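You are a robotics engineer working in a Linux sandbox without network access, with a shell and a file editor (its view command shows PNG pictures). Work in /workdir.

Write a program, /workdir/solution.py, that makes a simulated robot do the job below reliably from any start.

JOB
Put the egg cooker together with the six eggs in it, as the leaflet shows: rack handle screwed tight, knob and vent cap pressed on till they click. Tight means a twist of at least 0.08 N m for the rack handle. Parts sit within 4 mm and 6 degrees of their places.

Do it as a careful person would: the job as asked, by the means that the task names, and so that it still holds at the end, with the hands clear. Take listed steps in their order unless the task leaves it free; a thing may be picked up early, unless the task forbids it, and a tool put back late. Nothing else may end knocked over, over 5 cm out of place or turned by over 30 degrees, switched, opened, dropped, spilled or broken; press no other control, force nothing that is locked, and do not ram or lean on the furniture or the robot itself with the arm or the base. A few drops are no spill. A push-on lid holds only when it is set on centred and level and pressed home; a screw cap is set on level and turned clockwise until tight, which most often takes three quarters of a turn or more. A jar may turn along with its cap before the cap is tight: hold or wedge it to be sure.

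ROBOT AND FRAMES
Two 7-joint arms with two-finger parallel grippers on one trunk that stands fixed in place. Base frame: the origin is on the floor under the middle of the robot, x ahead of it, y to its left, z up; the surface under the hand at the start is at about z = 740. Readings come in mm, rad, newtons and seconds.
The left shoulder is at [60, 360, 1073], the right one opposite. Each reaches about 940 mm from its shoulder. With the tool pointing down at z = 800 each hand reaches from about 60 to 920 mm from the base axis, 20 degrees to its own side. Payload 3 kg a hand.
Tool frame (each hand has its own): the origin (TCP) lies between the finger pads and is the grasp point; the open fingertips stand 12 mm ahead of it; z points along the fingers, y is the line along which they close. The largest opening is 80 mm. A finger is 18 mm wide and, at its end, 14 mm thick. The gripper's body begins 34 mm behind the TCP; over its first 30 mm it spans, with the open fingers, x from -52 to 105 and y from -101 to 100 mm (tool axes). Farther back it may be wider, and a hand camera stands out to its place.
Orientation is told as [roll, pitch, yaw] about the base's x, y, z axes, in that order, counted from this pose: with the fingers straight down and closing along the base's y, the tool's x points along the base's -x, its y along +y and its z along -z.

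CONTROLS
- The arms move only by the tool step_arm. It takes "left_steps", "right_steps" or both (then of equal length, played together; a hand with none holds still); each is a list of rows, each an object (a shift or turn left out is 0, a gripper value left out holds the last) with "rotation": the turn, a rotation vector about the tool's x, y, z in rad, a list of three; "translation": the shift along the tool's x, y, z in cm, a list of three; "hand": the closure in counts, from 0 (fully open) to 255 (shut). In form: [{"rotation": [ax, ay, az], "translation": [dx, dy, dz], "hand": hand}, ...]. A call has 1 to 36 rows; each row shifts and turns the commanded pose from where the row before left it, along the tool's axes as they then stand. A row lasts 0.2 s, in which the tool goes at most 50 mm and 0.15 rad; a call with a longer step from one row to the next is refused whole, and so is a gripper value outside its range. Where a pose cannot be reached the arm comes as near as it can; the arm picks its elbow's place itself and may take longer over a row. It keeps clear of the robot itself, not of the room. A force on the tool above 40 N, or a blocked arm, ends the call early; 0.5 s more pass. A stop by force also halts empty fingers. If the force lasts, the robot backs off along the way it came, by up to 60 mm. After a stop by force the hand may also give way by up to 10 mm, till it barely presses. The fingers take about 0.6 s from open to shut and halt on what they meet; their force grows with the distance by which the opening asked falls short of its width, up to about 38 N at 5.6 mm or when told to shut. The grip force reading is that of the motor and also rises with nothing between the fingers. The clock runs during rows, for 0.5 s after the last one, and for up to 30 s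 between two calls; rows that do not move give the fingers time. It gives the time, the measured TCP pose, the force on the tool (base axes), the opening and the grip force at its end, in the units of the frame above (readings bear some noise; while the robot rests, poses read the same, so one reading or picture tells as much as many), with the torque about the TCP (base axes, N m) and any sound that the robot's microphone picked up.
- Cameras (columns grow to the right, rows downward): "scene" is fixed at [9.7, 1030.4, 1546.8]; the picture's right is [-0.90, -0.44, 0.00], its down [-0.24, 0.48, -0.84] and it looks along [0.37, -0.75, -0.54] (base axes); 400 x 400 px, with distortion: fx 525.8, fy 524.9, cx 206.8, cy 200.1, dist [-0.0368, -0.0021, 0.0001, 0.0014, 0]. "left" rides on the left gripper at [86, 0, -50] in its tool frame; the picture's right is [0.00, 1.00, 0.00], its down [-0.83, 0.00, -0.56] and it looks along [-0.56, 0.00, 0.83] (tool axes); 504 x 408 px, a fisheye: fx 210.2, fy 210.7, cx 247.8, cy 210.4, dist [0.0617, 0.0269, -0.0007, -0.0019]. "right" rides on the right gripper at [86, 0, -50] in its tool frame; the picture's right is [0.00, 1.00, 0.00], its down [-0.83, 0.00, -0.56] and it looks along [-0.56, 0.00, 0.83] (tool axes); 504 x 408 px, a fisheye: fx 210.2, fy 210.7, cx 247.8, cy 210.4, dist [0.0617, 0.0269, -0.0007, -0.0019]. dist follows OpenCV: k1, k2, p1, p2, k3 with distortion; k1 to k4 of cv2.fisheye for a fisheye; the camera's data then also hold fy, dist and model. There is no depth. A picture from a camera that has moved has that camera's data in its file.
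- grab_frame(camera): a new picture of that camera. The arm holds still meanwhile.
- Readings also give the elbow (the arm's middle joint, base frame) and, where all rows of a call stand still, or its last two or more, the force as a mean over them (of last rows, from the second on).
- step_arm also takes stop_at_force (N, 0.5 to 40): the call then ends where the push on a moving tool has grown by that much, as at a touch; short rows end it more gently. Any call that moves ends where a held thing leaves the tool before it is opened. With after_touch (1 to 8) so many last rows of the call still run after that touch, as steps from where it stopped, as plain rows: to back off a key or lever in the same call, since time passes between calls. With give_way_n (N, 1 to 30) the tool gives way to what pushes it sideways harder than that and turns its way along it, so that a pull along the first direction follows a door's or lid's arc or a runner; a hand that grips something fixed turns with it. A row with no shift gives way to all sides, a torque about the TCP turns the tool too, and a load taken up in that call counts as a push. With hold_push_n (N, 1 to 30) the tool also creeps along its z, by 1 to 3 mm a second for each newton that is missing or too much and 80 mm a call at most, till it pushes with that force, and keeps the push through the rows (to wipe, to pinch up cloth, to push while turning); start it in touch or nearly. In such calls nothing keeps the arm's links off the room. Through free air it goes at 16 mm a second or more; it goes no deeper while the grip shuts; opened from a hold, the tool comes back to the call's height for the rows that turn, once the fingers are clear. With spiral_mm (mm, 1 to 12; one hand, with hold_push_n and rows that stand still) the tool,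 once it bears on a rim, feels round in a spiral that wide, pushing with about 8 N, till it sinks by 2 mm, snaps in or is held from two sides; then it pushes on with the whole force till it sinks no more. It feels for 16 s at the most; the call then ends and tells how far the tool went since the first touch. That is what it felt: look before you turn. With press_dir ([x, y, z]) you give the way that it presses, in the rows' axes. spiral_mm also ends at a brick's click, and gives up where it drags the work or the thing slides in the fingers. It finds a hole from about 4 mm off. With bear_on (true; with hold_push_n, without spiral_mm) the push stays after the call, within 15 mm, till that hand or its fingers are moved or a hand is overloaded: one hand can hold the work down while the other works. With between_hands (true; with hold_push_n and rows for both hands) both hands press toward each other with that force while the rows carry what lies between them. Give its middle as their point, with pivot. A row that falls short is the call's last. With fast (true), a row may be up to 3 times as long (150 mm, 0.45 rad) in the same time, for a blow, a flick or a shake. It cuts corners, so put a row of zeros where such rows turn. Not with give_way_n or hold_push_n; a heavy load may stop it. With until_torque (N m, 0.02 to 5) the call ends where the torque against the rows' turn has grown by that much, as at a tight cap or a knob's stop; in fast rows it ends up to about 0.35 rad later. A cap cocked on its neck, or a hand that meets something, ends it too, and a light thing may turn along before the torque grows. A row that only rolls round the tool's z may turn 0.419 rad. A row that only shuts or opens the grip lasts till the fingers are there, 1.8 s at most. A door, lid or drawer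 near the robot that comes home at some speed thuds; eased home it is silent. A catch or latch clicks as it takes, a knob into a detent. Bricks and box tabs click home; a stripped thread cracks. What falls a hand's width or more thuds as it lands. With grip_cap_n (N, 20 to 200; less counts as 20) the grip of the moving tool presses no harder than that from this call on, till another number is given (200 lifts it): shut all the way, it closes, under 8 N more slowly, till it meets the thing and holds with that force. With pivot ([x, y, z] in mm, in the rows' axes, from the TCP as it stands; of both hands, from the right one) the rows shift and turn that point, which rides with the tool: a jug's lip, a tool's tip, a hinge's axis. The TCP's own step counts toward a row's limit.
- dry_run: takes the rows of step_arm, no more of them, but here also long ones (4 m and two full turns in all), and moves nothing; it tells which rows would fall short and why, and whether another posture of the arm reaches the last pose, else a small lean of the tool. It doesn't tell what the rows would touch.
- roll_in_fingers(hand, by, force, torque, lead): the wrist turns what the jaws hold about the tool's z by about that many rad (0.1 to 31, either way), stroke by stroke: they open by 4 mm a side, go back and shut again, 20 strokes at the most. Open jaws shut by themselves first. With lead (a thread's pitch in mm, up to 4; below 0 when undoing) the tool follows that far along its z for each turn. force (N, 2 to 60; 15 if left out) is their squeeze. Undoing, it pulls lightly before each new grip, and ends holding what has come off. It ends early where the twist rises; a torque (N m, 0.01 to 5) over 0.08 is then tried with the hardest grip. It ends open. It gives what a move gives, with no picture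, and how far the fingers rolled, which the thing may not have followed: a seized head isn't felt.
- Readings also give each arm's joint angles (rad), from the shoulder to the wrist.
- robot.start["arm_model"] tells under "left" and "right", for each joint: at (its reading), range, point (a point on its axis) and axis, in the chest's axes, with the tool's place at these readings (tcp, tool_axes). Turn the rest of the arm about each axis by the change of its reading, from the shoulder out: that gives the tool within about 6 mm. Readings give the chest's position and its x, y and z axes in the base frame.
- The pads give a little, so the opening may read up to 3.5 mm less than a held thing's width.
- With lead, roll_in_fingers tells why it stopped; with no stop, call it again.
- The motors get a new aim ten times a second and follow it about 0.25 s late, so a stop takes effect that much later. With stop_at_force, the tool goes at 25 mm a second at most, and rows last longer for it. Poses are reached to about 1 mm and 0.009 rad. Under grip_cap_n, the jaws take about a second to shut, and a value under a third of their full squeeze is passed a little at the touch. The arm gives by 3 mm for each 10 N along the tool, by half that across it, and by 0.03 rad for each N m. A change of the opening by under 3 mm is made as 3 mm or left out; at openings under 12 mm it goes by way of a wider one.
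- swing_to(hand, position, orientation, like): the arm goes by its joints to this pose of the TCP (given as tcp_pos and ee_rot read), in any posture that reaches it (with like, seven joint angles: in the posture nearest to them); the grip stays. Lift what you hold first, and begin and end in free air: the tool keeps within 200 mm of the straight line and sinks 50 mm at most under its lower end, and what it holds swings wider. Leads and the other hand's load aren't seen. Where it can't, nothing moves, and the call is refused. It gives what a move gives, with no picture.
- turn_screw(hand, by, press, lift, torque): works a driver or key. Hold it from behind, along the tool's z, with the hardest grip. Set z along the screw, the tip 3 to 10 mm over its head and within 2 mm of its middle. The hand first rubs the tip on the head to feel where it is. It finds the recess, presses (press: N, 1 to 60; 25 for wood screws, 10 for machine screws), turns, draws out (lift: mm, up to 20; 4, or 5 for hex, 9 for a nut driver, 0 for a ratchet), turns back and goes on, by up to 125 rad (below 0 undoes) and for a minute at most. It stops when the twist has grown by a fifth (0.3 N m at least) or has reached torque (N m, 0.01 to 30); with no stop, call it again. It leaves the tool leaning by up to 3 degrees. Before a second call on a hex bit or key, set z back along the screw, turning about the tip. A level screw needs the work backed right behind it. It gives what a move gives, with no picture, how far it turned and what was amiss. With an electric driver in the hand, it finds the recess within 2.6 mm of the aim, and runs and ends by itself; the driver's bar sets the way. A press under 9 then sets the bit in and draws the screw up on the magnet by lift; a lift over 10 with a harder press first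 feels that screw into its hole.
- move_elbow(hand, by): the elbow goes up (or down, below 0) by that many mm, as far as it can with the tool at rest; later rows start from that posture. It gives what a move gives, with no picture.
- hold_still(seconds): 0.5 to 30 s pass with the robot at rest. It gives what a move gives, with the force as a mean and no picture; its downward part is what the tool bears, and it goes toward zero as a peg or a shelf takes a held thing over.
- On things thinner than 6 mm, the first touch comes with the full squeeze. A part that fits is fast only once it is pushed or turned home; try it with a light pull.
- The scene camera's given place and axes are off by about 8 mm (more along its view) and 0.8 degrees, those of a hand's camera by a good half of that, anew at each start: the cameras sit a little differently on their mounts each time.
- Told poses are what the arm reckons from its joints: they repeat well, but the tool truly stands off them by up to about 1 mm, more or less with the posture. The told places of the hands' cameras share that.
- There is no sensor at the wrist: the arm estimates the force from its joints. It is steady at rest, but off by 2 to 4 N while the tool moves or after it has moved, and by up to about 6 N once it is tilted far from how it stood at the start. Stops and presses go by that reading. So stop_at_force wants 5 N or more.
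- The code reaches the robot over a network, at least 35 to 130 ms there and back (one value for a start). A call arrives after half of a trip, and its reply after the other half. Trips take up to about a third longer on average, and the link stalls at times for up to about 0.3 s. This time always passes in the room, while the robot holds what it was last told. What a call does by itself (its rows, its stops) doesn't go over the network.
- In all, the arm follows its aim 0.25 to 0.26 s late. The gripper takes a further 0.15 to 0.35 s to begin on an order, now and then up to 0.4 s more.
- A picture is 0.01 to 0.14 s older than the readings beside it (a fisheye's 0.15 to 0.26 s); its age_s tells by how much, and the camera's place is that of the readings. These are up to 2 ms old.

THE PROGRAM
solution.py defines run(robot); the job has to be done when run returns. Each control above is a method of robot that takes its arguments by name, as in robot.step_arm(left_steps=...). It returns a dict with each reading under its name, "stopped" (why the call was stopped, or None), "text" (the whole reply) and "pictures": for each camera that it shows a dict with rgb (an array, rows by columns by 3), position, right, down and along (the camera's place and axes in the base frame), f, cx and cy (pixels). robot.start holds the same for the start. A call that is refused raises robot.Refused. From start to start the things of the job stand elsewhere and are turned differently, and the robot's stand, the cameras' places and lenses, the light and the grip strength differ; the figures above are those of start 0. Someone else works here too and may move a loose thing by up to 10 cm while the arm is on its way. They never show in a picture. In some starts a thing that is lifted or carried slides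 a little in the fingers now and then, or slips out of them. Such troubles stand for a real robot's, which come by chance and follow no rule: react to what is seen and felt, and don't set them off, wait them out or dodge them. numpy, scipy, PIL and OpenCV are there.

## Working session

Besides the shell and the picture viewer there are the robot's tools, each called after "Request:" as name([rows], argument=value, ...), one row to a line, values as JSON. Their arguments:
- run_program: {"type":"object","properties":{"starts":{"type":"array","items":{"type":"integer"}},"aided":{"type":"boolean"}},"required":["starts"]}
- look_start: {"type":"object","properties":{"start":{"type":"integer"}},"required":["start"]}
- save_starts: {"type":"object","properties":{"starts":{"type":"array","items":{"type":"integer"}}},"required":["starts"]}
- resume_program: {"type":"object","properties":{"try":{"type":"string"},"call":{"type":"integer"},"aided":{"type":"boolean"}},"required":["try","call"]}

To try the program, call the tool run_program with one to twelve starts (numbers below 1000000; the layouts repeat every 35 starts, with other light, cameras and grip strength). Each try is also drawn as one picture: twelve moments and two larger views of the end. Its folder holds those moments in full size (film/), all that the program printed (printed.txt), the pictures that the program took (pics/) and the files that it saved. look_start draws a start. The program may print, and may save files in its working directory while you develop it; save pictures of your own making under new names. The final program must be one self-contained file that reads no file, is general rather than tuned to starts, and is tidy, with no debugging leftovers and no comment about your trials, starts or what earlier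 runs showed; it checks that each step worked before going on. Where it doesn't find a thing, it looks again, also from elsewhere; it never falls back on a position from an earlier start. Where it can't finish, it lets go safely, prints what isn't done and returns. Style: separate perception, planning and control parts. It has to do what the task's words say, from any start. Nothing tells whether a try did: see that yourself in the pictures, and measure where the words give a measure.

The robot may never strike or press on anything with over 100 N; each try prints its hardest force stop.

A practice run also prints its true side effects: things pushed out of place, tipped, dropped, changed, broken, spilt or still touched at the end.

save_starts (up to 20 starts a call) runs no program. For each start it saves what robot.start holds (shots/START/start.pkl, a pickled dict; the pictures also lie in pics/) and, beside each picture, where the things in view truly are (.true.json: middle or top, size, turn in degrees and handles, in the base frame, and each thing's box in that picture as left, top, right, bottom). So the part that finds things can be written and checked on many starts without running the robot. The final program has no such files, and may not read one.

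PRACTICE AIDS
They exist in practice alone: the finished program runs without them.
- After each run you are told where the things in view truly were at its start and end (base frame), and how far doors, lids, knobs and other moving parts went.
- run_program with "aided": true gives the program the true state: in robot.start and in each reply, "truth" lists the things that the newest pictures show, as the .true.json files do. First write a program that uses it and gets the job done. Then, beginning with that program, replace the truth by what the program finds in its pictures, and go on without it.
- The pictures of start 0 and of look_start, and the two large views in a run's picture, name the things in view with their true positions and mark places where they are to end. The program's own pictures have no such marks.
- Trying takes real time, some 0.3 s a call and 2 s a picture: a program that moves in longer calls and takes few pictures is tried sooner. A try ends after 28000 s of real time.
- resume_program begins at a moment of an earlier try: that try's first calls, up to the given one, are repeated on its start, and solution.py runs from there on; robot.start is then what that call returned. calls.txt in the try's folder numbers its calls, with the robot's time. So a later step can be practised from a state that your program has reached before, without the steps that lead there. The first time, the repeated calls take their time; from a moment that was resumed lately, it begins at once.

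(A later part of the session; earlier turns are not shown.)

```bash
cd /workdir && cat src/d_see.py src/d_see2.py src/d_see3.py
```

```text
# =============================================================================
# Perception
# =============================================================================

class Mount:
    """How a hand's camera truly sits, as a correction in the hand's axes."""

    def __init__(self):
        self.error = np.zeros(6)
        self.table_tint = np.zeros(3, np.float32)  # the table top's colour, as this camera renders it


class View:
    """One picture of a hand's fisheye camera, with the hand's pose and opening."""

    def __init__(self, picture, hand, opening, mount):
        self.hand, self.opening, self.mount = hand, opening, mount
        self.image = cv2.GaussianBlur(picture["rgb"].astype(np.float32), (0, 0), 0.7)
        u, _, vt = np.linalg.svd(np.array([picture["right"], picture["down"], picture["along"]], float).T)
        self.told = Pose(picture["position"], u @ vt)
        self.focal = np.array([picture["f"], picture.get("fy", picture["f"])])
        self.centre = np.array([picture["cx"], picture["cy"]])
        self.lens = np.array(picture["dist"], float)
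        self.error = np.zeros(6)  # what this posture adds to the mount's error
        self.doubt = doubt(0.7, 0.0015)  # and how much that may be
        self.clear = self._clear_pixels()

    def of_hand(self):
        """The same picture in the tool's axes, for looking at the hand itself."""
        view = copy.copy(self)
        view.hand, view.told = Pose(), self.hand.inverse() @ self.told
        view.error, view.doubt, view.clear = np.zeros(6), doubt(0, 0), np.ones_like(self.clear)
        return view

    @property
    def camera(self):
        shift, tilt = self.mount.error.reshape(2, 3) @ self.hand.R.T + self.error.reshape(2, 3)
        return Pose(self.told.p + shift, turn(tilt) @ self.told.R)

    def faces(self, part):
        """Whether some of the part may be in the field of view, and near enough to be measured."""
        offset = self.told.to_local(part.middle)
        return np.linalg.norm(offset) < 480 + part.shape.reach and offset[2] > -0.3 * part.shape.reach

    def project(self, points):
        q = self.camera.to_local(points)
        r = np.hypot(q[..., 0], q[..., 1]) + 1e-9
        angle = np.minimum(np.arctan2(r, q[..., 2]), 1.5)
        a2, k = angle * angle, self.lens
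        bent = angle * (1 + a2 * (k[0] + a2 * (k[1] + a2 * (k[2] + a2 * k[3]))))
        return q[..., :2] * (bent / r)[..., None] * self.focal + self.centre

    def _clear_pixels(self):
        """Pixels inside the lens's circle that the hand itself doesn't cover."""
        rows, columns = np.indices(self.image.shape[:2])
        clear = (np.hypot(columns - self.centre[0], rows - self.centre[1]) < 1.18 * self.focal[0]).astype(np.uint8)
        for solid in finger_solids(self.opening):
            pixels = self.project(self.hand.to_world(solid.surface(8.0)))
            cv2.fillConvexPoly(clear, cv2.convexHull(np.round(pixels).astype(np.int32)), 0)
        palm = self.project(self.hand.to_world([(PALM.half[0], y, PALM.z1) for y in range(-100, 101, 10)]))
        clear[rows > np.interp(columns, *palm.T) - 8] = 0
        return cv2.erode(clear, np.ones((7, 7), np.uint8), borderValue=0).astype(np.float32)

    def sample(self, pixels, image=None):
        image = self.image if image is None else image
        flat = np.asarray(pixels, np.float32).reshape(-1, 2)
        padded = np.zeros((-(-max(len(flat), 1) // 1024) * 1024, 2), np.float32)
        padded[:len(flat)] = flat
        values = cv2.remap(image, padded.reshape(-1, 1024, 2), None, cv2.INTER_LINEAR)
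        return values.reshape(len(padded), -1)[:len(flat)].reshape(np.shape(pixels)[:-1] + image.shape[2:])

    def tints(self, points):
        """Logarithms of red over green, blue over green and brightness, against the table top's."""
        logs = np.log(self.sample(self.project(points)) + 12)
        return logs @ np.array([[1, 0, 1 / 3], [-1, -1, 1 / 3], [0, 1, 1 / 3]], np.float32) - self.mount.table_tint

    def sees(self, points, parts=()):
        """Which points are in the picture and hidden neither by the hand nor by the parts."""
        seen = self.sample(self.project(points), self.clear) > 0.99
        eye = self.camera.p
        for part in parts:
            rays = unit(eye - points)
            along = np.einsum("ij,ij->i", part.middle - points, rays)
            miss = np.linalg.norm(points + np.maximum(along, 0)[:, None] * rays - part.middle, axis=1)
            index = np.flatnonzero(seen & (miss < part.shape.reach))
            gone = np.maximum(2.0, along[index] - part.shape.reach)
            end = np.minimum(along[index] + part.shape.reach, np.linalg.norm(eye - points[index], axis=1))
            while len(index):
                gap = part.shape.distance(part.pose.to_local(points[index] + gone[:, None] * rays[index]))
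                seen[index[gap < -0.6]] = False
                gone = gone + np.maximum(gap, 2.0)
                going = (gap >= -0.6) & (gone < end)
                index, gone, end = index[going], gone[going], end[going]
        return seen


class EdgeMatch:
    """A part's edges in one view, each paired with the picture's nearest fitting edge."""

    def __init__(self, view, part, others, span):
        self.view, self.part = view, part
        pose = part.pose
        local, tangents, normals, cues = part.shape.edges(pose.to_local(view.camera.p))
        self.index = np.flatnonzero(view.sees(pose.to_world(local), [part, *others])) if len(local) else []
        self.local, self.count = local[self.index], len(self.index)
        if not self.count:
            return
        points = pose.to_world(self.local)
        pixels = view.project(points)
        slopes = np.stack([view.project(points + 0.1 * e) - pixels for e in np.eye(3)], -1) / 0.1
        along = np.einsum("nij,nj->ni", slopes, tangents[self.index] @ pose.R.T)
        outward = np.einsum("nij,nj->ni", slopes, normals[self.index] @ pose.R.T)
        self.across = unit(along)[:, ::-1] * (1, -1)
        self.across *= np.where(np.sum(self.across * outward, 1) < 0, -1, 1)[:, None]
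        self.slope = np.einsum("ni,nij->nj", self.across, slopes)
        self.pixels, self.slopes, self.cues = pixels, slopes, cues[self.index]
        offset, self.strength = self._search(pixels, unit(along), self.cues, span)
        self.found = pixels + offset[:, None] * self.across
        # Points closer together than the picture can resolve count for less.
        self.share = np.clip(np.linalg.norm(along, axis=1) * 3.5 / 4, 0.15, 1)

    def _search(self, pixels, along, cues, span):
        offsets = np.arange(-math.ceil(2 * span) - 3, math.ceil(2 * span) + 4) / 2
        line = pixels[:, None] + offsets[:, None] * self.across[:, None]
        colours = sum(self.view.sample(line + k * along[:, None]) for k in (-1.0, 0.0, 1.0)) / 3
        inner, outer = colours[:, :-4], colours[:, 4:]
        step = np.linalg.norm(inner - outer, axis=2)
        ratio = np.log((inner + 12) / (outer + 12))
        cued = np.where(cues.any(1)[:, None], np.einsum("nsc,nc->ns", ratio, cues), np.linalg.norm(ratio, axis=2))
        peak = (step[:, 1:-1] >= step[:, :-2]) & (step[:, 1:-1] >= step[:, 2:])
        strength = np.where(peak, np.clip(cued[:, 1:-1], 0, None), 0)
        best = np.argmax(np.sqrt(strength) * np.exp(-0.5 * (offsets[3:-3] / span) ** 2), axis=1)
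        rows = np.arange(len(best))
        before, at, after = (step[rows, best + k] for k in range(3))
        fine = np.clip(0.25 * (before - after) / np.minimum(before - 2 * at + after, -1e-6), -0.25, 0.25)
        strength = strength[rows, best]
        strength[self.view.sample(line[rows, best + 3], self.view.clear) < 0.99] = 0
        return offsets[3:-3][best] + fine, strength

    def votes(self, shifts):
        """How much edge the picture shows along the part's edges, for each of several shifts of the part."""
        pixels = self.pixels + np.einsum("nij,sj->sni", self.slopes, shifts)
        inner, outer = (self.view.sample(pixels + k * self.across) for k in (-1, 1))
        ratio = np.log((inner + 12) / (outer + 12))
        cued = np.where(self.cues.any(1), np.sum(ratio * self.cues, 2), np.linalg.norm(ratio, axis=2)).clip(0)
        return cued / (cued + 0.1) * (self.view.sample(pixels, self.view.clear) > 0.99) @ self.share

    def misses(self):
        """How far each found edge lies from the part's edge, in pixels."""
        return np.sum((self.found - self.view.project(self.part.pose.to_world(self.local))) * self.across, 1)

    def weights(self, tolerance):
        trust = np.clip((self.strength - 0.03) / 0.12, 0, 1)
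        return self.share * trust / (1 + (self.misses() / tolerance) ** 2) ** 2

    def motion_slopes(self, pivot):
        """Change of the edges' pixel places with a shift of the part and a turn about pivot."""
        return np.hstack([self.slope, np.cross(self.part.pose.to_world(self.local) - pivot, self.slope)])


def fit(views, parts, doubts, others=(), spans=(5, 3, 2), calibrate=False):
    """Shifts and turns the parts till their edges lie on the pictures' edges.

    A doubt is a 6 x 6 matrix whose columns are the shifts and turns that a part may plausibly be off by.
    With calibrate, the cameras' mounts are corrected as well.
    """
    mounts = list({id(view.mount): view.mount for view in views}.values()) if calibrate else []
    size = 6 * (len(parts) + len(mounts) + calibrate * len(views))
    taken = np.zeros(size)
    for span in spans:
        matches = [(i, j, EdgeMatch(view, part, [o for o in (*parts, *others) if o is not part], span))
                   for i, view in enumerate(views) for j, part in enumerate(parts) if view.faces(part)]
        for tolerance in (span, span / 2):
            normal, pull = np.eye(size), -taken
            for i, j, match in matches:
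                if match.count < 4:
                    continue
                blocks, slopes = [j], [match.motion_slopes(parts[j].middle) @ doubts[j]]
                if calibrate:
                    view = views[i]
                    moved = -match.motion_slopes(view.camera.p)
                    blocks += [len(parts) + mounts.index(view.mount), len(parts) + len(mounts) + i]
                    slopes += [moved @ doubt(*MOUNT_DOUBT, axes=view.hand.R), moved @ view.doubt]
                index = (6 * np.array(blocks)[:, None] + np.arange(6)).ravel()
                slopes, weights = np.hstack(slopes), match.weights(tolerance) / 0.7 ** 2
                normal[np.ix_(index, index)] += slopes.T @ (slopes * weights[:, None])
                pull[index] += slopes.T @ (weights * match.misses())
            step = np.linalg.solve(normal, pull)
            taken += step
            steps = iter(step.reshape(-1, 6))
            for part, matrix in zip(parts, doubts):
                change = matrix @ next(steps)
                part.pose = part.pose.turned(turn(change[3:]), part.middle).shifted(change[:3])
            for mount in mounts:
                mount.error += doubt(*MOUNT_DOUBT) @ next(steps)
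            for view, change in zip(views, steps):
                view.error += view.doubt @ change
    return normal


def doubt(shift, angle, axes=np.eye(3)):
    """How far a pose may be off along and about the given axes."""
    matrix = np.zeros((6, 6))
    matrix[:3, :3], matrix[3:, 3:] = axes * shift, axes * angle
    return matrix


MOUNT_DOUBT = 5.0, 0.007


def learn_table_tint(views):
    """Takes the commonest yellowish colour of the work area as the table top's."""
    grid = np.mgrid[400:800:8, -450:350:8, TABLE:TABLE + 1].reshape(3, -1).T
    tints = np.concatenate([view.tints(grid[view.sees(grid)]) for view in views])
    mode = np.median(tints[tints[:, 1] < np.median(tints[:, 1])], axis=0)
    for _ in range(10):
        mode = np.average(tints, 0, np.exp(-0.5 * np.sum(((tints - mode) / (0.04, 0.07, 0.3)) ** 2, 1)))
    views[0].mount.table_tint += mode


def likeness(tints, shape, shaded=False):
    """How well colours suit a shape, from 0 to 1; in the hand's shade they are darker and duller."""
    spread = np.array([0.08, 0.1, 0.35]) + 0.3 * np.abs(shape.tint)
    return np.exp(-0.5 * np.sum(((tints - shape.tint) / (spread * (1.5, 2.5, 4) if shaded else spread)) ** 2, -1))


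def colour_of(views, part, others):
    """The part's usual tint in the pictures, taken well inside its outline."""
    skin = part.pose.to_world(part.shape.skin[::1 + len(part.shape.skin) // 300])
    inside = skin + 3 * unit(part.middle - skin)
    tints = np.concatenate([view.tints(inside[view.sees(skin, [part, *others])]) for view in views])
    return np.median(tints, axis=0) if len(tints) else part.shape.tint


def edge_support(views, part, others):
    """How much of the part's edges the pictures show, all round it, from 0 to 1; None if it is hidden."""
    matched, expected = np.zeros(6), np.zeros(6)
    for match in (EdgeMatch(view, part, others, 2.5) for view in views if view.faces(part)):
        if match.count:
            sector = (np.arctan2(match.slope[:, 1], match.slope[:, 0]) * 3 / math.pi % 6).astype(int) % 6
            tolerance = np.maximum(1.5, 1.2 * np.linalg.norm(match.slope, axis=1))
            matched += np.bincount(sector, match.weights(tolerance), 6)
            expected += np.bincount(sector, match.share, 6)
    if expected.sum() < 4:
        return None
    return np.average(np.sqrt(matched / (expected + 1e-6)), weights=np.minimum(expected, 2)) ** 2


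def exposure(views, part, others):
    """The largest share of the part's edges that one of the pictures can show."""
    edges = [part.pose.to_world(part.shape.edges(part.pose.to_local(view.camera.p))[0]) for view in views]
    return max((view.sees(points, [part, *others]).mean() for view, points in zip(views, edges) if len(points)),
               default=0)


def support(views, part, others, shaded=False):
    """How well edges and colours bear out that the part is at its pose, from 0 to 1; None if it is hidden."""
    edges = edge_support(views, part, others)
    if edges is None:
        return None
    colour = likeness(colour_of(views, part, others), part.shape, shaded) ** 0.5
    return edges * colour * (roundness(views, part, others) if part.shape is EGG and not shaded else 1)


def roundness(views, egg, others):
    """Whether the egg's place is shaded like a ball lit from above, from 0 to 1."""
    points = egg.pose.to_world(EGG.skin)
    normals = unit((EGG.skin - EGG.middle) * (1, 1, 0.57)) @ egg.pose.R.T
    scores = []
    for view in views:
        seen = view.sees(points, others) & (np.sum(normals * unit(view.camera.p - points), 1) > 0.35)
        if seen.sum() > 30:
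            terms = np.column_stack([normals[seen], np.ones(seen.sum())])
            brightness = view.tints(points[seen])[:, 2]
            light = np.linalg.lstsq(terms, brightness, rcond=None)[0]
            scores.append(np.clip(light[2] / (0.15 + 3 * np.std(brightness - terms @ light)), 0, 1))
    return np.median(scores) if scores else 0.5


def snap(views, part, others, reach, axes=np.eye(3)[:2]):
    """Shifts the part, by up to reach along two axes, to where its edges fit the pictures best."""
    steps = np.mgrid[-12:13, -12:13].reshape(2, -1).T / 12
    steps = steps[np.linalg.norm(steps, axis=1) <= 1]
    matches = [EdgeMatch(view, part, others, 1) for view in views if view.faces(part)]
    votes = sum(match.votes(reach * steps @ axes) for match in matches if match.count)
    votes = votes * (1 - 0.1 * np.sum(steps ** 2, 1)) - 1e-6 * np.sum(steps ** 2, 1)
    part.pose = part.pose.shifted(reach * steps[np.argmax(votes)] @ axes)


class TopView:
    """Pictures laid over each other as if seen from straight above, for finding parts on the table."""

    def __init__(self, views, low, high, cell, blur=1.0):
        self.views, self.cell, self.blur = views, cell, blur
        self.xy = np.dstack(np.mgrid[low[0]:high[0]:cell, low[1]:high[1]:cell])
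        self._levels, self._edge_maps = {}, {}

    def level(self, z):
        """Each view's weight and tints for the cells of a level plane."""
        if z not in self._levels:
            points = np.dstack([self.xy, np.full(self.xy.shape[:2], TABLE + z)])
            weights, tints = [], []
            for view in self.views:
                clear = cv2.erode(view.sample(view.project(points), view.clear), np.ones((5, 5)))
                weights.append((clear > 0.99) * unit(view.camera.p - points)[..., 2].astype(np.float32) ** 8)
                tints.append(view.tints(points))
            self._levels[z] = np.array(weights) / (np.sum(weights, 0) + 0.01), np.array(tints)
        return self._levels[z]

    def edge_maps(self, z, cue):
        """Two maps of the edges at a height: their direction, or its double if the cue has no sign."""
        if (z, *cue) not in self._edge_maps:
            total = 0
            to_logs = np.array([[2, -1, -1], [-1, -1, 2], [3, 3, 3]], np.float32) / 3
            for weight, tints in zip(*self.level(z)):
                logs = cv2.GaussianBlur(tints @ to_logs, (0, 0), self.blur)
                dx, dy = np.gradient(logs @ cue.astype(np.float32) if cue.any() else logs, axis=(0, 1))
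                if cue.any():
                    maps = -np.array([dx, dy]) / (np.hypot(dx, dy) + 0.04 / self.blur)
                else:
                    xx, xy, yy = (np.sum(a * b, -1) for a, b in ((dx, dx), (dx, dy), (dy, dy)))
                    maps = np.array([xx - yy, 2 * xy]) / (xx + yy + (0.04 / self.blur) ** 2)
                total = total + weight * maps
            self._edge_maps[(z, *cue)] = total
        return self._edge_maps[(z, *cue)]

    def _gather(self, image, offsets, factors):
        """For each cell, the sum of the image's values at the offsets from it, times the factors."""
        cells = np.round(offsets[:, :2] / self.cell).astype(int)
        size = np.abs(cells).max()
        kernel = np.zeros((2 * size + 1,) * 2, np.float32)
        np.add.at(kernel, tuple((cells + size).T), factors)
        return cv2.filter2D(image, -1, kernel, borderType=cv2.BORDER_CONSTANT)

    def places(self, shape, tilt, count, others=(), floor=0):
        """The likeliest poses for a shape that rests at that tilt and height, clear of the others."""
        rest = shape.resting(tilt).raised(floor)
        points, _, normals, cues = shape.edges(rest.to_local(UP * 3000))
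        points, normals = rest.to_world(points), normals @ rest.R.T
        skin = rest.to_world(shape.skin)

        def in_sight(places):
            above = places[:, None] + UP * np.arange(3.0, 2 * shape.reach, 3)[:, None]
            return shape.distance(rest.to_local(above)).min(1) > -0.6

        kept = in_sight(points)
        points, normals, cues = points[kept], unit(normals[kept] * (1, 1, 0)), cues[kept]
        if shape is EGG:  # its top is brighter than its flank, which shows even where its outline doesn't
            points = np.concatenate([points, points * (0.7, 0.7, 1) + 17 * UP])
            normals, cues = np.tile(normals, (2, 1)), np.concatenate([cues, cues + BRIGHT])
        skin = skin[skin[:, 2] < points[:, 2].max() + 20]
        skin = skin[::1 + len(skin) // 400]
        skin = skin[in_sight(skin)]
        step = 10
        groups = np.column_stack([np.round(points[:, 2] / step) * step, cues])
        weights, tints = self.level(round(np.median(skin[:, 2]) / step) * step)
        colour = np.sum(weights * likeness(tints, shape), 0).astype(np.float32)
        sweep = shape.symmetry or (2 * math.pi if math.sin(tilt) > 0.1 else 0)
        yaws = np.linspace(0, sweep, 1 + round(sweep * shape.reach / (2.5 * self.cell * self.blur)), endpoint=False)
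        scores = []
        for yaw in yaws:
            R = about_z(yaw)
            angles = np.arctan2(normals[:, 1], normals[:, 0]) + yaw
            edges = 0
            for group in np.unique(groups, axis=0):
                mine = (groups == group).all(1)
                angle = angles[mine] * (1 if group[1:].any() else 2)
                for image, factors in zip(self.edge_maps(group[0], group[1:]), (np.cos(angle), np.sin(angle))):
                    edges = edges + self._gather(image, points[mine] @ R.T, factors / len(points))
            scores.append(np.maximum(edges, 0) * self._gather(colour, skin @ R.T, 1 / len(skin)))
        score, yaw = np.max(scores, 0), yaws[np.argmax(scores, 0)]
        middles = np.dstack([self.xy, np.full(score.shape, TABLE + rest.to_world(shape.middle)[2])])
        peaks = (score == ndimage.maximum_filter(score, round(24 / self.cell))) & (score > 0.01)
        for other in others:
            peaks[peaks] = other.distance(middles[peaks]) > 1
        order = np.argsort(-score[peaks])[:count]
        return [Pose.flat(*xy, TABLE, angle) @ rest for xy, angle in zip(self.xy[peaks][order], yaw[peaks][order])]


def sliding(shape, slack, rise=0):
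    """The doubt of a part that may be shifted and turned on what it rests on."""
    return doubt([slack, slack, rise], [0, 0, slack / shape.reach])


def on_table(shape, slack):
    """The doubt of a part on the table; an egg may stand a little higher, in its tray."""
    return sliding(shape, slack, 2.5 if shape is EGG else 0)


def search(top, shape, others, count=1, floor=0, fallen=False):
    """Finds of a shape at a height over the table, clear of the others, as (support, part)."""
    finds = []
    for tilt in shape.all_tilts if fallen else shape.tilts:
        for pose in top.places(shape, tilt, count + 3, others, floor):
            part = Part(shape, pose)
            views = sorted((view for view in top.views if view.sees(part.middle[None])[0]),
                           key=lambda view: -unit(view.camera.p - part.middle)[2])[:5]
            snap(views, part, others, 4 * top.cell)
            fit(views, [part], [on_table(shape, 2 * top.cell)], others, (3, 2, 2))
            score = support(views, part, others) or 0
            if fallen and score > 0.1:  # it may lean on something
                leaning = Part(shape, part.pose)
                fit(views, [leaning], [doubt(4, 8 / shape.reach)], others, (4, 3, 2))
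                finds.append((0.8 * (support(views, leaning, others) or 0), leaning))
            finds.append((score * (1 if tilt in shape.tilts else 0.9), part))
    return finds


def best_finds(finds, others):
    """The best supported of the finds that overlap neither each other nor the other parts, the best first."""
    best = []
    for score, part in sorted(finds, key=lambda find: -find[0]):
        if all(other.distance(part.middle[None])[0] > 1 for other in [*others, *(p for _, p in best)]):
            best.append((score, part))
    return best


def map_table(views, parts, cells):
    """Which cells of the table's plane belong to the table, and which of them hold some other, low thing."""
    points = np.column_stack([cells.reshape(-1, 2), np.full(cells.size // 2, TABLE + 8)])
    bare, cluttered = np.zeros(len(points)), np.zeros(len(points))
    for view in views:
        weight = unit(view.camera.p - points)[:, 2] ** 8
        near = np.flatnonzero(weight > 0.02)
        near = near[view.sees(points[near], parts)]
        tints = view.tints(points[near])
        wooden = np.sum((tints[:, :2] / (0.11, 0.17)) ** 2, 1) < 1
        lit = tints[:, 2] > -1.1
        bare[near] += weight[near] * (wooden & lit)
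        cluttered[near] += weight[near] * (~wooden & lit)
    bare, cluttered = (a.reshape(cells.shape[:2]) for a in (bare > cluttered, cluttered > 2 * bare))
    labels, _ = ndimage.label(ndimage.binary_opening(bare, np.ones((3, 3))))
    largest = np.argwhere(labels == 1 + np.argmax(np.bincount(labels.ravel())[1:]))
    table = cv2.fillConvexPoly(np.zeros(bare.shape, np.uint8), cv2.convexHull(largest[:, ::-1].astype(np.int32)), 1) > 0
    return table, ndimage.binary_opening(cluttered & ndimage.binary_erosion(table, iterations=5), np.ones((4, 4)))
```

```bash
cd /workdir && cat src/d_see4.py src/e_kin.py
```

```text
COUNTS = {RACK: 1, BASE: 1, TIER: 1, LID: 1, CUP: 4, BEAKER: 1, HANDLE: 1, KNOB: 1, CAP: 1, EGG: 6}
WORK_AREA = (180, -600), (1000, 560)
SURE, LIKELY = 0.42, 0.25  # support from which a find is believed: at once, and after a closer look


class Scene:
    """What is known to be on the table."""

    def __init__(self):
        self.parts = []
        self.table = self.clutter = None

    def of(self, shape):
        return [part for part in self.parts if part.shape is shape]

    def loose(self):
        """The parts that still lie about."""
        return [part for part in self.parts if part.shape in COUNTS and part.shape is not BASE and not part.on]

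    def others(self, *parts):
        return [other for other in self.parts if other not in parts]

    def missing(self):
        return [shape for shape, count in COUNTS.items() if len(self.of(shape)) < count]

    def move(self, part, pose):
        """Notes a part's new pose; what it carries goes along."""
        for rider in self.parts:
            if rider.on is part:
                self.move(rider, pose @ part.pose.inverse() @ rider.pose)
        part.pose = pose

    def calibrate(self, views):
        """Learns the cameras' colours and mounts from the large parts, wherever they stand."""
        for mount in {id(view.mount): view.mount for view in views}.values():
            learn_table_tint([view for view in views if view.mount is mount])
        top, parts = TopView(views, *WORK_AREA, 5), []
        for shape in (RACK, BASE, TIER, LID, CUP):
            parts += [Part(shape, pose) for pose in top.places(shape, 0, COUNTS[shape], parts)]
        fit(views, parts, [on_table(part.shape, 8) for part in parts], spans=(10, 8, 6, 4, 3, 2), calibrate=True)
        self.parts = [part for part in parts if (support(views, part, parts) or 0) > 0.3]

    def refine(self, views):
        """Fits all parts and the cameras' mounts together; the pads tie each camera to its fingers."""
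        fit(views + [view.of_hand() for view in views], self.parts + [Part(PADS, Pose())],
            [on_table(part.shape, 2) for part in self.parts] + [doubt(0, 0)], spans=(4, 3, 2, 2), calibrate=True)

    def add_leaflet(self, views):
        """The leaflet stands behind the parts, and is in the way of the hands there."""
        nearest = np.median([part.middle[0] for part in self.parts]) + 50
        top = TopView(views, (nearest, WORK_AREA[0][1]), (1250, WORK_AREA[1][1]), 5)
        finds = best_finds(search(top, LEAFLET, self.parts), self.parts)
        log('leaflet', [(round(s, 2), p.middle.round()) for s, p in finds[:2]])  #DEV
        self.parts += [part for _, part in finds[:1]]

    def complete(self, views, needed, fallen=False):
        """Adds missing parts whose support is as needed; returns places that deserve a closer look."""
        top, hints = TopView(views, *WORK_AREA, 2.5), []
        for shape in self.missing():
            wanted = COUNTS[shape] - len(self.of(shape))
            finds = search(top, shape, self.parts, wanted, fallen=fallen)
            if fallen:
                finds += self._finds_on_parts(views, shape)
            for score, part in best_finds(finds, self.parts)[:wanted]:
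                log('find', shape.name, round(score, 2), part.middle.round(1), round(part.pose.tilt, 2))  #DEV
                if score > needed:
                    self.parts.append(part)
                elif score > 0.1:
                    hints.append(part.middle)
        return hints

    def _finds_on_parts(self, views, shape):
        """Finds of a shape that lies on one of the large parts."""
        for carrier in self.parts:
            if carrier.shape.decks and any(view.sees(carrier.middle[None])[0] for view in views):
                top = TopView(views, carrier.pose.p[:2] - 170, carrier.pose.p[:2] + 170, 2.5)
                for deck in carrier.shape.decks:
                    for score, part in search(top, shape, self.parts, 0, carrier.pose.p[2] + deck - TABLE, True):
                        if carrier.distance(np.array([[*part.middle[:2], carrier.pose.p[2] + 8]]))[0] < 0:
                            yield score, part

    def locate(self, views, part, doubts, reach=10, axes=np.eye(3)[:2]):
        """Corrects a part's pose from close pictures; tells whether they show it there, or None if it is hidden."""
        found, others = Part(part.shape, part.pose), self.others(part)
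        if reach:
            snap(views, found, others, reach, axes)
        fit(views, [found], [doubts], others, (4, 3, 2))
        score = support(views, found, others, shaded=True)
        log('  locate', part.shape.name, score and round(score, 2), (found.middle - part.middle).round(1), np.degrees(turn_vector(found.pose.R @ part.pose.R.T)).round(1))  #DEV
        if score is None or score < (0.28 if part.shape.reach > 30 else 0.42):
            return False if exposure(views, part, others) > 0.3 else None
        self.move(part, found.pose)
        return True

    def review(self, views):
        """Forgets loose parts that new pictures no longer show at their places."""
        self.follow_cooker(views)
        for part in self.loose():
            above = [view for view in views
                     if unit(view.camera.p - part.middle)[2] > 0.8 and view.sees(part.middle[None])[0]]
            if above and self.locate(above, part, sliding(part.shape, 2), 6) is False:
                self.parts.remove(part)

    def stack(self):
        """The cooker's large parts as far as it is built, from the base up."""
        return sorted((part for part in self.parts if part.shape.decks and (part.on or part.shape is BASE)),
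                      key=lambda part: part.pose.p[2])

    def follow_cooker(self, views):
        """Measures the cooker anew, and searches for it by its uppermost large part if it has been shifted."""
        base, top = self.stack()[0], self.stack()[-1]
        if self.locate(views, top, sliding(top.shape, 3)) is False:
            area = TopView(views, top.pose.p[:2] - 260, top.pose.p[:2] + 260, 5)
            finds = search(area, top.shape, self.loose(), floor=top.pose.p[2] - TABLE)
            for score, find in best_finds(finds, self.loose())[:1]:
                if score > SURE:
                    self.move(base, top.shape.alike_near(find.pose, top.pose) @ top.pose.inverse() @ base.pose)
        if top.shape is RACK:
            self.locate(views, base, sliding(BASE, 3), 6)
            self.locate(views, top, sliding(RACK, 3), 6)

# =============================================================================
# Planning
# =============================================================================

FINGERS_DOWN = np.diag([-1.0, 1.0, -1.0])


def hand_turn(yaw, pitch=0.0):
    """Tool axes for fingers that point down, lean by pitch about their closing line, and are turned by yaw."""
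    return about_z(yaw) @ turn([0, pitch, 0]) @ FINGERS_DOWN


class Kinematics:
    """One arm's joints, from the model that the robot tells."""

    def __init__(self, side, start):
        model = start["arm_model"][side]
        chest = Pose(start["chest position"], np.array(start["chest axes"]).T)
        self.sign = 1 if side == "left" else -1
        self.zero = np.array(model["at"])
        self.low, self.high = np.array(model["range"]).T
        self.points = chest.to_world(model["point"])
        self.axes = unit(np.array(model["axis"]) @ chest.R.T)
        self.tool = chest @ Pose(model["tcp"], np.array(model["tool_axes"]).T)
        self.shoulder = self.points[0]

    def forward(self, joints):
        """The tool's pose and each joint's point and axis."""
        chain, points, axes = Pose(), [], []
        for point, axis, angle in zip(self.points, self.axes, joints - self.zero):
            points.append(chain.to_world(point))
            axes.append(chain.R @ axis)
            rotation = turn(axis * angle)
            chain = chain @ Pose(point - rotation @ point, rotation)
        return chain @ self.tool, np.array(points), np.array(axes)

    def bearing(self, point):
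        return math.atan2(point[1] - self.shoulder[1], point[0] - self.shoulder[0])

    def split(self, pose):
        """The tool's lean as a rotation vector, and its yaw as the wrist has to count it."""
        lean = swing_between(-UP, pose.axis)
        yaw = Pose(R=lean.T @ pose.R @ FINGERS_DOWN).yaw
        middle = self.bearing(pose.p) - self.sign * math.pi / 4
        return turn_vector(lean), middle + wrap(yaw - middle)

    def between(self, start, end, shares, arc=False):
        """Poses on the way from start to end, straight or in an arc round the shoulder, as the wrist can turn."""
        (lean0, yaw0), (lean1, yaw1) = self.split(start), self.split(end)
        places = [start.p + s * (end.p - start.p) for s in shares]
        if arc:
            sweep = self.bearing(end.p) - self.bearing(start.p)
            first, last = start.p - self.shoulder, about_z(-sweep) @ (end.p - self.shoulder)
            places = [self.shoulder + about_z(s * sweep) @ (first + s * (last - first)) for s in shares]
        return [Pose(place, turn(lean0 + s * (lean1 - lean0)) @ hand_turn(yaw0 + s * (yaw1 - yaw0)))
                for place, s in zip(places, shares)]

    def angle_between(self, start, end):
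        (lean0, yaw0), (lean1, yaw1) = self.split(start), self.split(end)
        return math.hypot(np.linalg.norm(lean1 - lean0), yaw1 - yaw0)

    def reach(self, pose):
        """Joint angles for a pose that the arm can come to from fingers down by leaning the hand, or None."""
        lean, yaw = self.split(pose)
        count = 1 + int(np.linalg.norm(lean) / 0.45) if np.linalg.norm(lean) > 0.9 else 1
        joints = None
        for step in self.between(Pose(pose.p, hand_turn(yaw)), pose, np.arange(1, count + 1) / count):
            before, joints = joints, self.solve(step, joints)
            if joints is None or before is not None and np.abs(joints - before).max() > 0.8:
                return None
        return joints

    def solve(self, pose, seed=None):
        """Joint angles with the elbow up that reach the pose well inside their ranges, or None."""
        if np.linalg.norm(pose.p - 207 * pose.axis - self.shoulder) > 800:
            return None
        if seed is None:
            bearing = self.bearing(pose.p - 207 * pose.axis)
            seed = [-self.sign * bearing, 0.3, 0, 2.0, 0, 0.85, self.sign * (self.split(pose)[1] - bearing)]
        joints = np.array(seed, float)
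        for _ in range(30):
            tool, points, axes = self.forward(joints)
            error = np.concatenate([(pose.p - tool.p) / 300, cv2.Rodrigues(pose.R @ tool.R.T)[0].ravel(),
                                    [-0.3 * joints[2]]])
            if np.linalg.norm(error[:6]) < 2e-3 and abs(joints[2]) < 0.05:
                inside = np.minimum(joints - self.low, self.high - joints)
                return joints if inside.min() > 0.1 and inside[6] > 0.25 and joints[3] > 0.68 else None
            slopes = np.vstack([np.cross(axes, tool.p - points).T / 300, axes.T, 0.3 * np.eye(7)[2]])
            step = np.linalg.solve(slopes.T @ slopes + 1e-3 * np.eye(7), slopes.T @ error)
            joints += step * min(1, 0.5 / np.abs(step).max())
        return None

    def balls(self, joints):
        """Centres and radii of balls that enclose the wrist and the forearm."""
        tool, points, axes = self.forward(joints)
        elbow, wrist = points[3], points[4]
        centres = [tool.p - 150 * tool.axis, tool.p - 207 * tool.axis, tool.p - 250 * tool.axis,
                   wrist - 45 * axes[5], wrist + 45 * axes[5]]
        centres += [wrist + s * (elbow - wrist) for s in (0.2, 0.4, 0.6, 0.8, 1.0)]
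        return np.array(centres), np.array([58, 58, 55, 68, 68, 85, 80, 80, 80, 85])
```

```bash
cd /workdir && cat src/f_plan.py src/f_plan2.py
```

```text
class Terrain:
    """A map of how high things stand on the table: what is over the map can be reached from above."""

    CELL, CORNER, SIZE = 1.5, np.array([60.0, -750.0]), (800, 1000)
    MARGINS = (0, 1.5, 3, 4.5, 6, 9, 12, 18)
    CLUTTER_HEIGHT = 20.0

    def __init__(self, parts, clutter=None, widest=18):
        heights = np.full(self.SIZE, -1e3, np.float32)
        if clutter is not None:
            heights[clutter] = TABLE + self.CLUTTER_HEIGHT
        for part in parts:
            skin = part.pose.to_world(part.shape.fine_skin)
            np.maximum.at(heights.ravel(), self.cell_of(skin), skin[:, 2].astype(np.float32))
        self.heights, self.grown = heights, {}
        for margin in (m for m in self.MARGINS if m <= widest):
            disc = cv2.getStructuringElement(cv2.MORPH_ELLIPSE, (2 * round(margin / self.CELL) + 1,) * 2)
            self.grown[margin] = np.maximum(cv2.dilate(heights, disc) + margin / 2, TABLE + 2).ravel()

    @classmethod
    def cell_of(cls, points):
        rows, columns = (np.clip(((points[..., k] - cls.CORNER[k]) / cls.CELL + 0.5).astype(int), 0, cls.SIZE[k] - 1)
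                         for k in (0, 1))
        return rows * cls.SIZE[1] + columns

    @classmethod
    def distances(cls, free):
        """For each cell, how far it is to the nearest cell that isn't free."""
        return cv2.distanceTransform(free.astype(np.uint8), cv2.DIST_L2, 5).ravel() * cls.CELL

    def clearance(self, points):
        """For each set of points, the widest margin that it keeps from everything; -1 if it touches."""
        cells, result = self.cell_of(points), np.full(len(points), -1.0)
        left = np.arange(len(points))
        for margin, heights in self.grown.items():
            left = left[(points[left, :, 2] >= heights[cells[left]]).all(1)]
            result[left] = margin
        return result

    def lack(self, points, margin=18):
        """By how much the points have to be raised to keep the margin."""
        return (self.grown[margin][self.cell_of(points)] - points[..., 2]).max()


BODY_SKIN = np.concatenate([solid.surface(8.0) for solid in HAND_BODY])
WRIST_SKIN = Lathe([(150, -270), (150, -200), (60, -160), (60, -106)]).surface(25.0)
BALL_SKIN = unit(Lathe([(4, -9), (8, -6), (10, 0)]).surface(2.5) - 0.5 * UP)


def hand_skin(opening):
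    return np.concatenate([BODY_SKIN, *(solid.surface(4.0) for solid in finger_solids(opening))])


class Grip:
    """How a shape is taken: across its axis at one of the heights, or by its two ends."""

    def __init__(self, heights, depths, width, force=200, by_ends=False):
        self.heights, self.width, self.force, self.by_ends = heights, width, force, by_ends
        self.depths = depths  # how far ahead of the tool's centre the pads may meet it
        self.wide = width + 11  # the opening for taking it
        self.loose = self.wide if by_ends else width + 6  # and for letting it go

    def families(self, shape):
        """Poses of the hand in the part's frame, with their firmness, in groups that are alike for the part."""
        if self.by_ends:
            leans = [turn([side * roll, 0, 0]) for side in (-1, 1) for roll in np.radians((80, 85, 90, 95, 100))]
        else:
            leans = [turn([0, lean, 0]) for lean in np.radians(range(-20, 21, 10) if shape.symmetry
                                                               else range(-150, 151, 10))]
        yaws = np.radians(np.arange(0, 360, 10))
        for lean, height, depth in itertools.product(leans, self.heights, self.depths):
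            firmness = -0.15 * (depth + height - self.heights[0]) - 4 * self.by_ends
            for family in yaws[::3, None] if shape.symmetry else [yaws]:
                yield firmness, [Pose(UP * height, about_z(yaw) @ lean @ FINGERS_DOWN) @ Pose(-UP * depth)
                                 for yaw in family]


GRIPS = {
    KNOB: Grip((9, 12), (3, 6, 8), 27.7),
    BEAKER: Grip((56, 60), (0, 5), 33, force=20),
    RACK: Grip((31,), (3, 6), 15.6),
    HANDLE: Grip((37,), (0, 3, 6, 8), 27.4),
    EGG: Grip((27,), (0, 3, 6), 42.6, force=20),
    TIER: Grip((106,), (0, 4), 15.6),
    CUP: Grip((25, 28), (4, 7, 9), 56, force=20),
    LID: Grip((61,), (2, 5), 23.6),
    CAP: Grip((7, 9.5), (5, 8), 23.4),
}
END_GRIPS = {HANDLE: Grip((22,), (3, 6), 44.5, by_ends=True), EGG: Grip((28,), (0, 4), 56, force=20, by_ends=True)}


class Stop:
    """A pose of the hand at a part, and what speaks for it."""

    def __init__(self, hand, part_pose, grip, clearance, in_sight=True):
        self.hand, self.part_pose, self.grip, self.clearance = hand, part_pose, grip, clearance
        lean = math.acos(np.clip(-hand.axis[2], -1, 1))
        self.merit = 10 * (1 - math.exp(-clearance / 4)) - 3 * lean - 6 * abs(hand.R[2, 1]) + 2 * in_sight

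    @property
    def grasp(self):
        """The hand's pose in the part's frame."""
        return self.part_pose.inverse() @ self.hand


class Move:
    """A plan for taking a part and setting it down."""

    def __init__(self, part, arm, pick, place, merit):
        self.part, self.arm, self.pick, self.place, self.merit = part, arm, pick, place, merit
        self.clearance = min(pick.clearance, place.clearance)
        self.seat = None  # none where the part is only moved on the table


class Planner:
    """Chooses the arm and the hand's poses for taking a part and for setting it down.

    Where a method takes arms, they come as a map from each arm to a bonus for using it.
    """

    def __init__(self, part, others, clutter):
        self.part = part
        self.terrain = Terrain(others, clutter)
        self._own = {}

    def stops(self, grasps, poses, grip, taking):
        """Those of the grasps, each of the part at the pose beside it, in which the hand touches nothing."""
        opening, most_lean = (grip.wide, math.radians(55)) if taking else (grip.loose, math.radians(95))
        hands = ((pose @ grasp, pose) for grasp, pose in zip(grasps, poses))
        usable = [(hand, pose) for hand, pose in hands
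                  if -hand.axis[2] > math.cos(most_lean) and abs(hand.R[2, 1]) < 0.45]
        if not usable:
            return []
        skin = hand_skin(opening)
        points = np.array([hand.to_world(skin) for hand, _ in usable], np.float32)
        return [Stop(hand, pose, grip, clearance, self._in_sight(hand, pose))
                for (hand, pose), clearance, cloud in zip(usable, self.terrain.clearance(points), points)
                if clearance > 0 and self._passes_part(cloud, pose)]

    def _in_sight(self, hand, pose):
        """Whether the camera of the hand, a little over its stop, has a free view of the part at the pose."""
        middle = pose.to_world(self.part.shape.middle)
        ray = unit(hand.raised(35).to_world(CAMERA) - middle)
        line = middle + (self.part.shape.radius + np.arange(0, 60, 6))[:, None] * ray
        return self.terrain.lack(line, 0) < -5

    def _passes_part(self, points, pose):
        """Whether the points can come straight down to where they are, past the part at the pose."""
        heading = pose.yaw if self.part.shape.symmetry else math.atan2(pose.axis[1], pose.axis[0])
        centred = Pose([600, 0, TABLE + 100]) @ Pose.flat(*pose.p, heading).inverse()
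        key = tuple(np.round(centred.R @ pose.axis * 40))
        if key not in self._own:
            self._own[key] = Terrain([Part(self.part.shape, centred @ pose)], widest=1.5)
        return self._own[key].lack(centred.to_world(points), 1.5) <= 0

    def best(self, kinematics, stops, near=None):
        """The best of the stops that the arm reaches without touching anything, and its merit."""
        def merit(stop):
            yaw = kinematics.split(stop.hand)[1]
            usual = kinematics.bearing(stop.hand.p) if near is None else kinematics.split(near)[1]
            reach = np.linalg.norm((stop.hand.p - kinematics.shoulder)[:2])
            return stop.merit - 0.4 * abs(yaw - usual) - (max(0, abs(reach - 530) - 100) / 120) ** 2

        for value, stop in sorted(((merit(stop), stop) for stop in stops), key=lambda pair: -pair[0]):
            joints = kinematics.reach(stop.hand)
            if joints is not None and kinematics.solve(stop.hand.raised(70), joints) is not None:
                centres, radii = kinematics.balls(joints)
                if self.terrain.lack(centres[:, None] + radii[:, None, None] * BALL_SKIN, 6) <= 0:
                    return value, stop
        return -math.inf, None

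    def picks(self, grips):
        """Groups of stops that take the part, each with its firmness."""
        for grip in grips:
            for firmness, grasps in grip.families(self.part.shape):
                stops = self.stops(grasps, itertools.repeat(self.part.pose), grip, taking=True)
                if stops:
                    yield firmness, stops

    def places(self, grasp, grip, goal):
        """Stops that set the part down at the goal, turned in any way that leaves it looking the same."""
        turns = np.arange(0, 2 * math.pi - 1e-6, self.part.shape.symmetry or math.pi / 18)
        return self.stops(itertools.repeat(grasp), [goal @ Pose(R=about_z(a)) for a in turns], grip, taking=False)

    def transfer(self, arms, goal):
        """The best move that takes the part to the goal, or None."""
        options = []
        for firmness, picks in self.picks([GRIPS[self.part.shape]]):
            places = self.places(picks[0].grasp, picks[0].grip, goal)
            if places:
                bound = firmness + max(s.merit for s in picks) + max(s.merit for s in places)
                options.append((bound, firmness, picks, places))
        best = None
        for bound, firmness, picks, places in sorted(options, key=lambda option: -option[0]):
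            for arm, bonus in arms.items():
                if best is None or bound + bonus > best.merit:
                    first, pick = self.best(arm.kinematics, picks)
                    second, place = self.best(arm.kinematics, places, pick.hand) if pick else (first, None)
                    merit = firmness + bonus + first + second
                    if place and (best is None or merit > best.merit):
                        best = Move(self.part, arm, pick, place, merit)
        return best

    def any_picks(self, arms):
        """For each arm that can take the part in some way, the merit of its best way, the arm and the stop."""
        picks = []
        for firmness, stops in self.picks(grips[self.part.shape] for grips in (GRIPS, END_GRIPS)
                                          if self.part.shape in grips):
            for stop in stops:
                stop.merit += firmness
            picks += stops
        bests = [(*self.best(arm.kinematics, picks), arm) for arm in arms]
        return sorted(((value + arms[arm], arm, stop) for value, stop, arm in bests if stop), key=lambda b: -b[0])

    def open_spots(self, table, away_from=None, count=6):
        """Open places of the table for the part as it lies, the best first: for each, its poses there."""
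        part = self.part
        footprint = part.pose.to_world(part.shape.skin[::1 + len(part.shape.skin) // 500]) - part.middle
        inland, bare, low = (Terrain.distances(free) for free in
                             (table, self.terrain.heights < TABLE, self.terrain.heights < TABLE + 25))
        spots = np.mgrid[280:780:15, -450:451:15, 0:1].reshape(3, -1).T
        effort = (np.linalg.norm((spots - part.middle)[:, :2], axis=1) / 25
                  + np.maximum(np.linalg.norm(np.abs(spots) - (0, 200, 0), axis=1) - 620, 0) / 2)
        turns = [about_z(yaw) for yaw in np.radians(range(0, 360, 30))]
        merits = []
        for R in turns:
            points = spots[:, None] + footprint @ R.T
            cells = Terrain.cell_of(points)
            merit = np.minimum(low[cells].min(1), 100) - effort
            if away_from is not None:
                merit += 2 * np.minimum(np.linalg.norm((points - away_from.middle)[..., :2], axis=2).min(1), 130)
            merits.append(np.where((inland[cells].min(1) > 15) & (bare[cells].min(1) > 12), merit, -np.inf))
        merits, best = np.array(merits), np.max(merits, 0)
        rest = part.shape.resting(min(part.shape.all_tilts, key=lambda tilt: abs(tilt - part.pose.tilt)))
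        rise = UP * (TABLE + rest.to_world(part.shape.middle)[2])
        for _ in range(count):
            index = np.argmax(best)
            if best[index] > -np.inf:
                yield [part.pose.turned(R, part.middle).shifted(spots[index] + rise - part.middle)
                       for R, merit in zip(turns, merits[:, index]) if merit > best[index] - 15]
            best[np.linalg.norm(spots - spots[index], axis=1) < 70] = -np.inf

    def shifts(self, arms, table, away_from=None):
        """Moves that take the part, as it lies, to open places of the table, the best first."""
        picks = self.any_picks(arms)
        for poses in self.open_spots(table, away_from) if picks else ():
            for first, arm, pick in picks:
                places = self.stops(itertools.repeat(pick.grasp), poses, pick.grip, taking=False)
                second, place = self.best(arm.kinematics, places, pick.hand)
                if place and place.clearance >= 4.5:
                    yield Move(self.part, arm, pick, place, first + second)
                    break


def route(kinematics, start, end, skin, terrain):
    """Poses that lead up from start, over everything on the way, and down to end; skin rides with the tool."""
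    count = 2 + int(np.linalg.norm(end.p - start.p) / 20 + kinematics.angle_between(start, end) / 0.15)
    shares = np.linspace(0, 1, count)
    level = 12 + max(pose.p[2] + terrain.lack(pose.to_world(skin))
                     for pose in kinematics.between(start, end, shares, arc=True))
    return start.raised(max(0, level - start.p[2])), end.raised(max(0, level - end.p[2]))


class Seat:
    """Where a part belongs: on the part of which other seat, and at which point of it."""

    def __init__(self, shape, on=None, point=(0, 0, 0), entry=0, press=0):
        self.shape, self.on, self.local = shape, on, Pose(point)
        self.entry = entry  # height over the seat at which the part meets the rim or the pin
        self.press = press  # force that makes it click home
        self.part = None
        self.done = False  # the part is in it, and fast if it has to be

    @property
    def goal(self):
        return (self.on.part.pose if self.on.part else self.on.goal) @ self.local

    @property
    def fastens(self):
        return self.press > 0 or self.shape is HANDLE

    def holds(self, part):
        """Whether the part, as it was measured, sits right; one that is still to be made fast stands higher."""
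        right = Part(self.shape, self.shape.alike_near(self.goal, part.pose))
        tolerance = 4 + self.fastens * self.entry / 2
        return np.linalg.norm(part.middle - right.middle) < tolerance and part.pose.angle_to(right.pose) < 0.11


def leaflet_steps():
    """The seats in the leaflet's order."""
    base = Seat(BASE)
    rack, tier = Seat(RACK, base, (0, 0, 40), 16), Seat(TIER, base, (0, 0, 47.8), 9)
    lid = Seat(LID, tier, (0, 0, 87.7), 8)
    return [base, Seat(KNOB, base, (*SHAFT, 29.5), 10, press=24), Seat(BEAKER, base, (*WELL, 14), 14),
            rack, Seat(HANDLE, rack, (0, 0, 41), 11), *(Seat(EGG, rack, (*hole, 5), 6) for hole in EGG_HOLES),
            tier, *(Seat(CUP, tier, (*hole, 74), 13) for hole in CUP_HOLES),
            lid, Seat(CAP, lid, (0, 0, 70.5), 7, press=24)]


class Strategy:
    """Chooses what to move next: the part whose turn it is, or first one that has to make room."""

    ROOMY, CRAMPED = 3.0, 1.5  # clearances of the hand that are wanted, and that will do

    def __init__(self, scene, seats):
        self.scene, self.seats = scene, seats
        self.within_reach = []  # loose parts that the growing cooker won't wall in
        self.shifted = []

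    def next_move(self, arms):
        """The next move, or None if there is no way."""
        seats = [seat for seat in self.seats if not seat.part]
        seats = [seat for seat in seats if seat.shape is seats[0].shape]
        parts = [part for part in self.scene.loose() if part.shape is seats[0].shape]
        move = self._rescue(arms, seats[0].shape) or self._direct(arms, parts, seats, self.scene.clutter)
        if move is None or move.seat and move.clearance < self.ROOMY:
            needs = (self.ROOMY,) if move else (self.ROOMY, self.CRAMPED)
            ways = (self._make_room(arms, part, seats[0].goal, need) for need in needs for part in parts)
            move = next(filter(None, ways), None) or move or self._direct(arms, parts, seats, None)
        if move and not move.seat:
            self.shifted.append(move.part)
        return move

    def _planner(self, part, others=None):
        return Planner(part, self.scene.others(part) if others is None else others, self.scene.clutter)

    def _direct(self, arms, parts, seats, clutter):
        """The best move of one of the parts into one of the seats; what lies on its side goes first."""
        planners = [Planner(part, self.scene.others(part), clutter) for part in parts]
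        moves = []
        for seat in seats:
            for move in filter(None, (planner.transfer(arms, seat.goal) for planner in planners)):
                move.seat = seat
                moves.append(move)
            if any(move.clearance >= self.ROOMY for move in moves):
                break
        return max(moves, default=None,
                   key=lambda move: (move.clearance >= self.ROOMY, move.part.pose.tilt > 0.5, move.merit))

    def _shifts(self, arms, part, away_from=None):
        if self.shifted.count(part) >= 2:
            return ()
        return self._planner(part).shifts(arms, self.scene.table, away_from)

    def _make_room(self, arms, part, goal, need):
        """A shift of the part, or of a neighbour, after which it can go to the goal with the needed clearance."""
        def clears(mover, pose):
            """Whether it can with the mover at the pose, or gone if that is None."""
            moved = [Part(mover.shape, pose)] if pose else []
            subject, extra = (moved[0], []) if mover is part else (part, moved)
            move = self._planner(subject, self.scene.others(part, mover) + extra).transfer(arms, goal)
            return move is not None and move.clearance >= need

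        neighbours = [other for other in self.scene.loose() if other is not part
                      and np.linalg.norm((other.middle - part.middle)[:2]) < 130 + other.shape.radius]
        neighbours.sort(key=lambda other: (other.shape is EGG, np.linalg.norm(other.middle - part.middle)))
        for mover in [part, *neighbours]:
            if mover is part or clears(mover, None):
                for move in self._shifts(arms, mover, None if mover is part else part):
                    if move.clearance >= need and clears(mover, move.place.part_pose):
                        return move
        return None

    def _rescue(self, arms, due):
        """A shift of a part that would be walled in by the time its turn comes."""
        for part in self.scene.loose():
            if part in self.within_reach or part.shape.symmetry or part.shape is due:
                continue
            last = max(i for i, seat in enumerate(self.seats) if seat.shape is part.shape)
            coming = [Part(seat.shape, seat.goal) for seat in self.seats[:last] if not seat.part]
            gone = [other for other in self.scene.loose() if any(other.shape is new.shape for new in coming)]
            world = self.scene.others(part, *gone) + coming

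            def room(pose):
                picks = self._planner(Part(part.shape, pose), world).any_picks(arms)
                return max((pick.clearance for _, _, pick in picks), default=0)

            left = room(part.pose)
            if left >= self.ROOMY:
                self.within_reach.append(part)
                continue
            for move in self._shifts(arms, part):
                if move.clearance > left and room(move.place.part_pose) >= self.ROOMY:
                    return move
        return None
```

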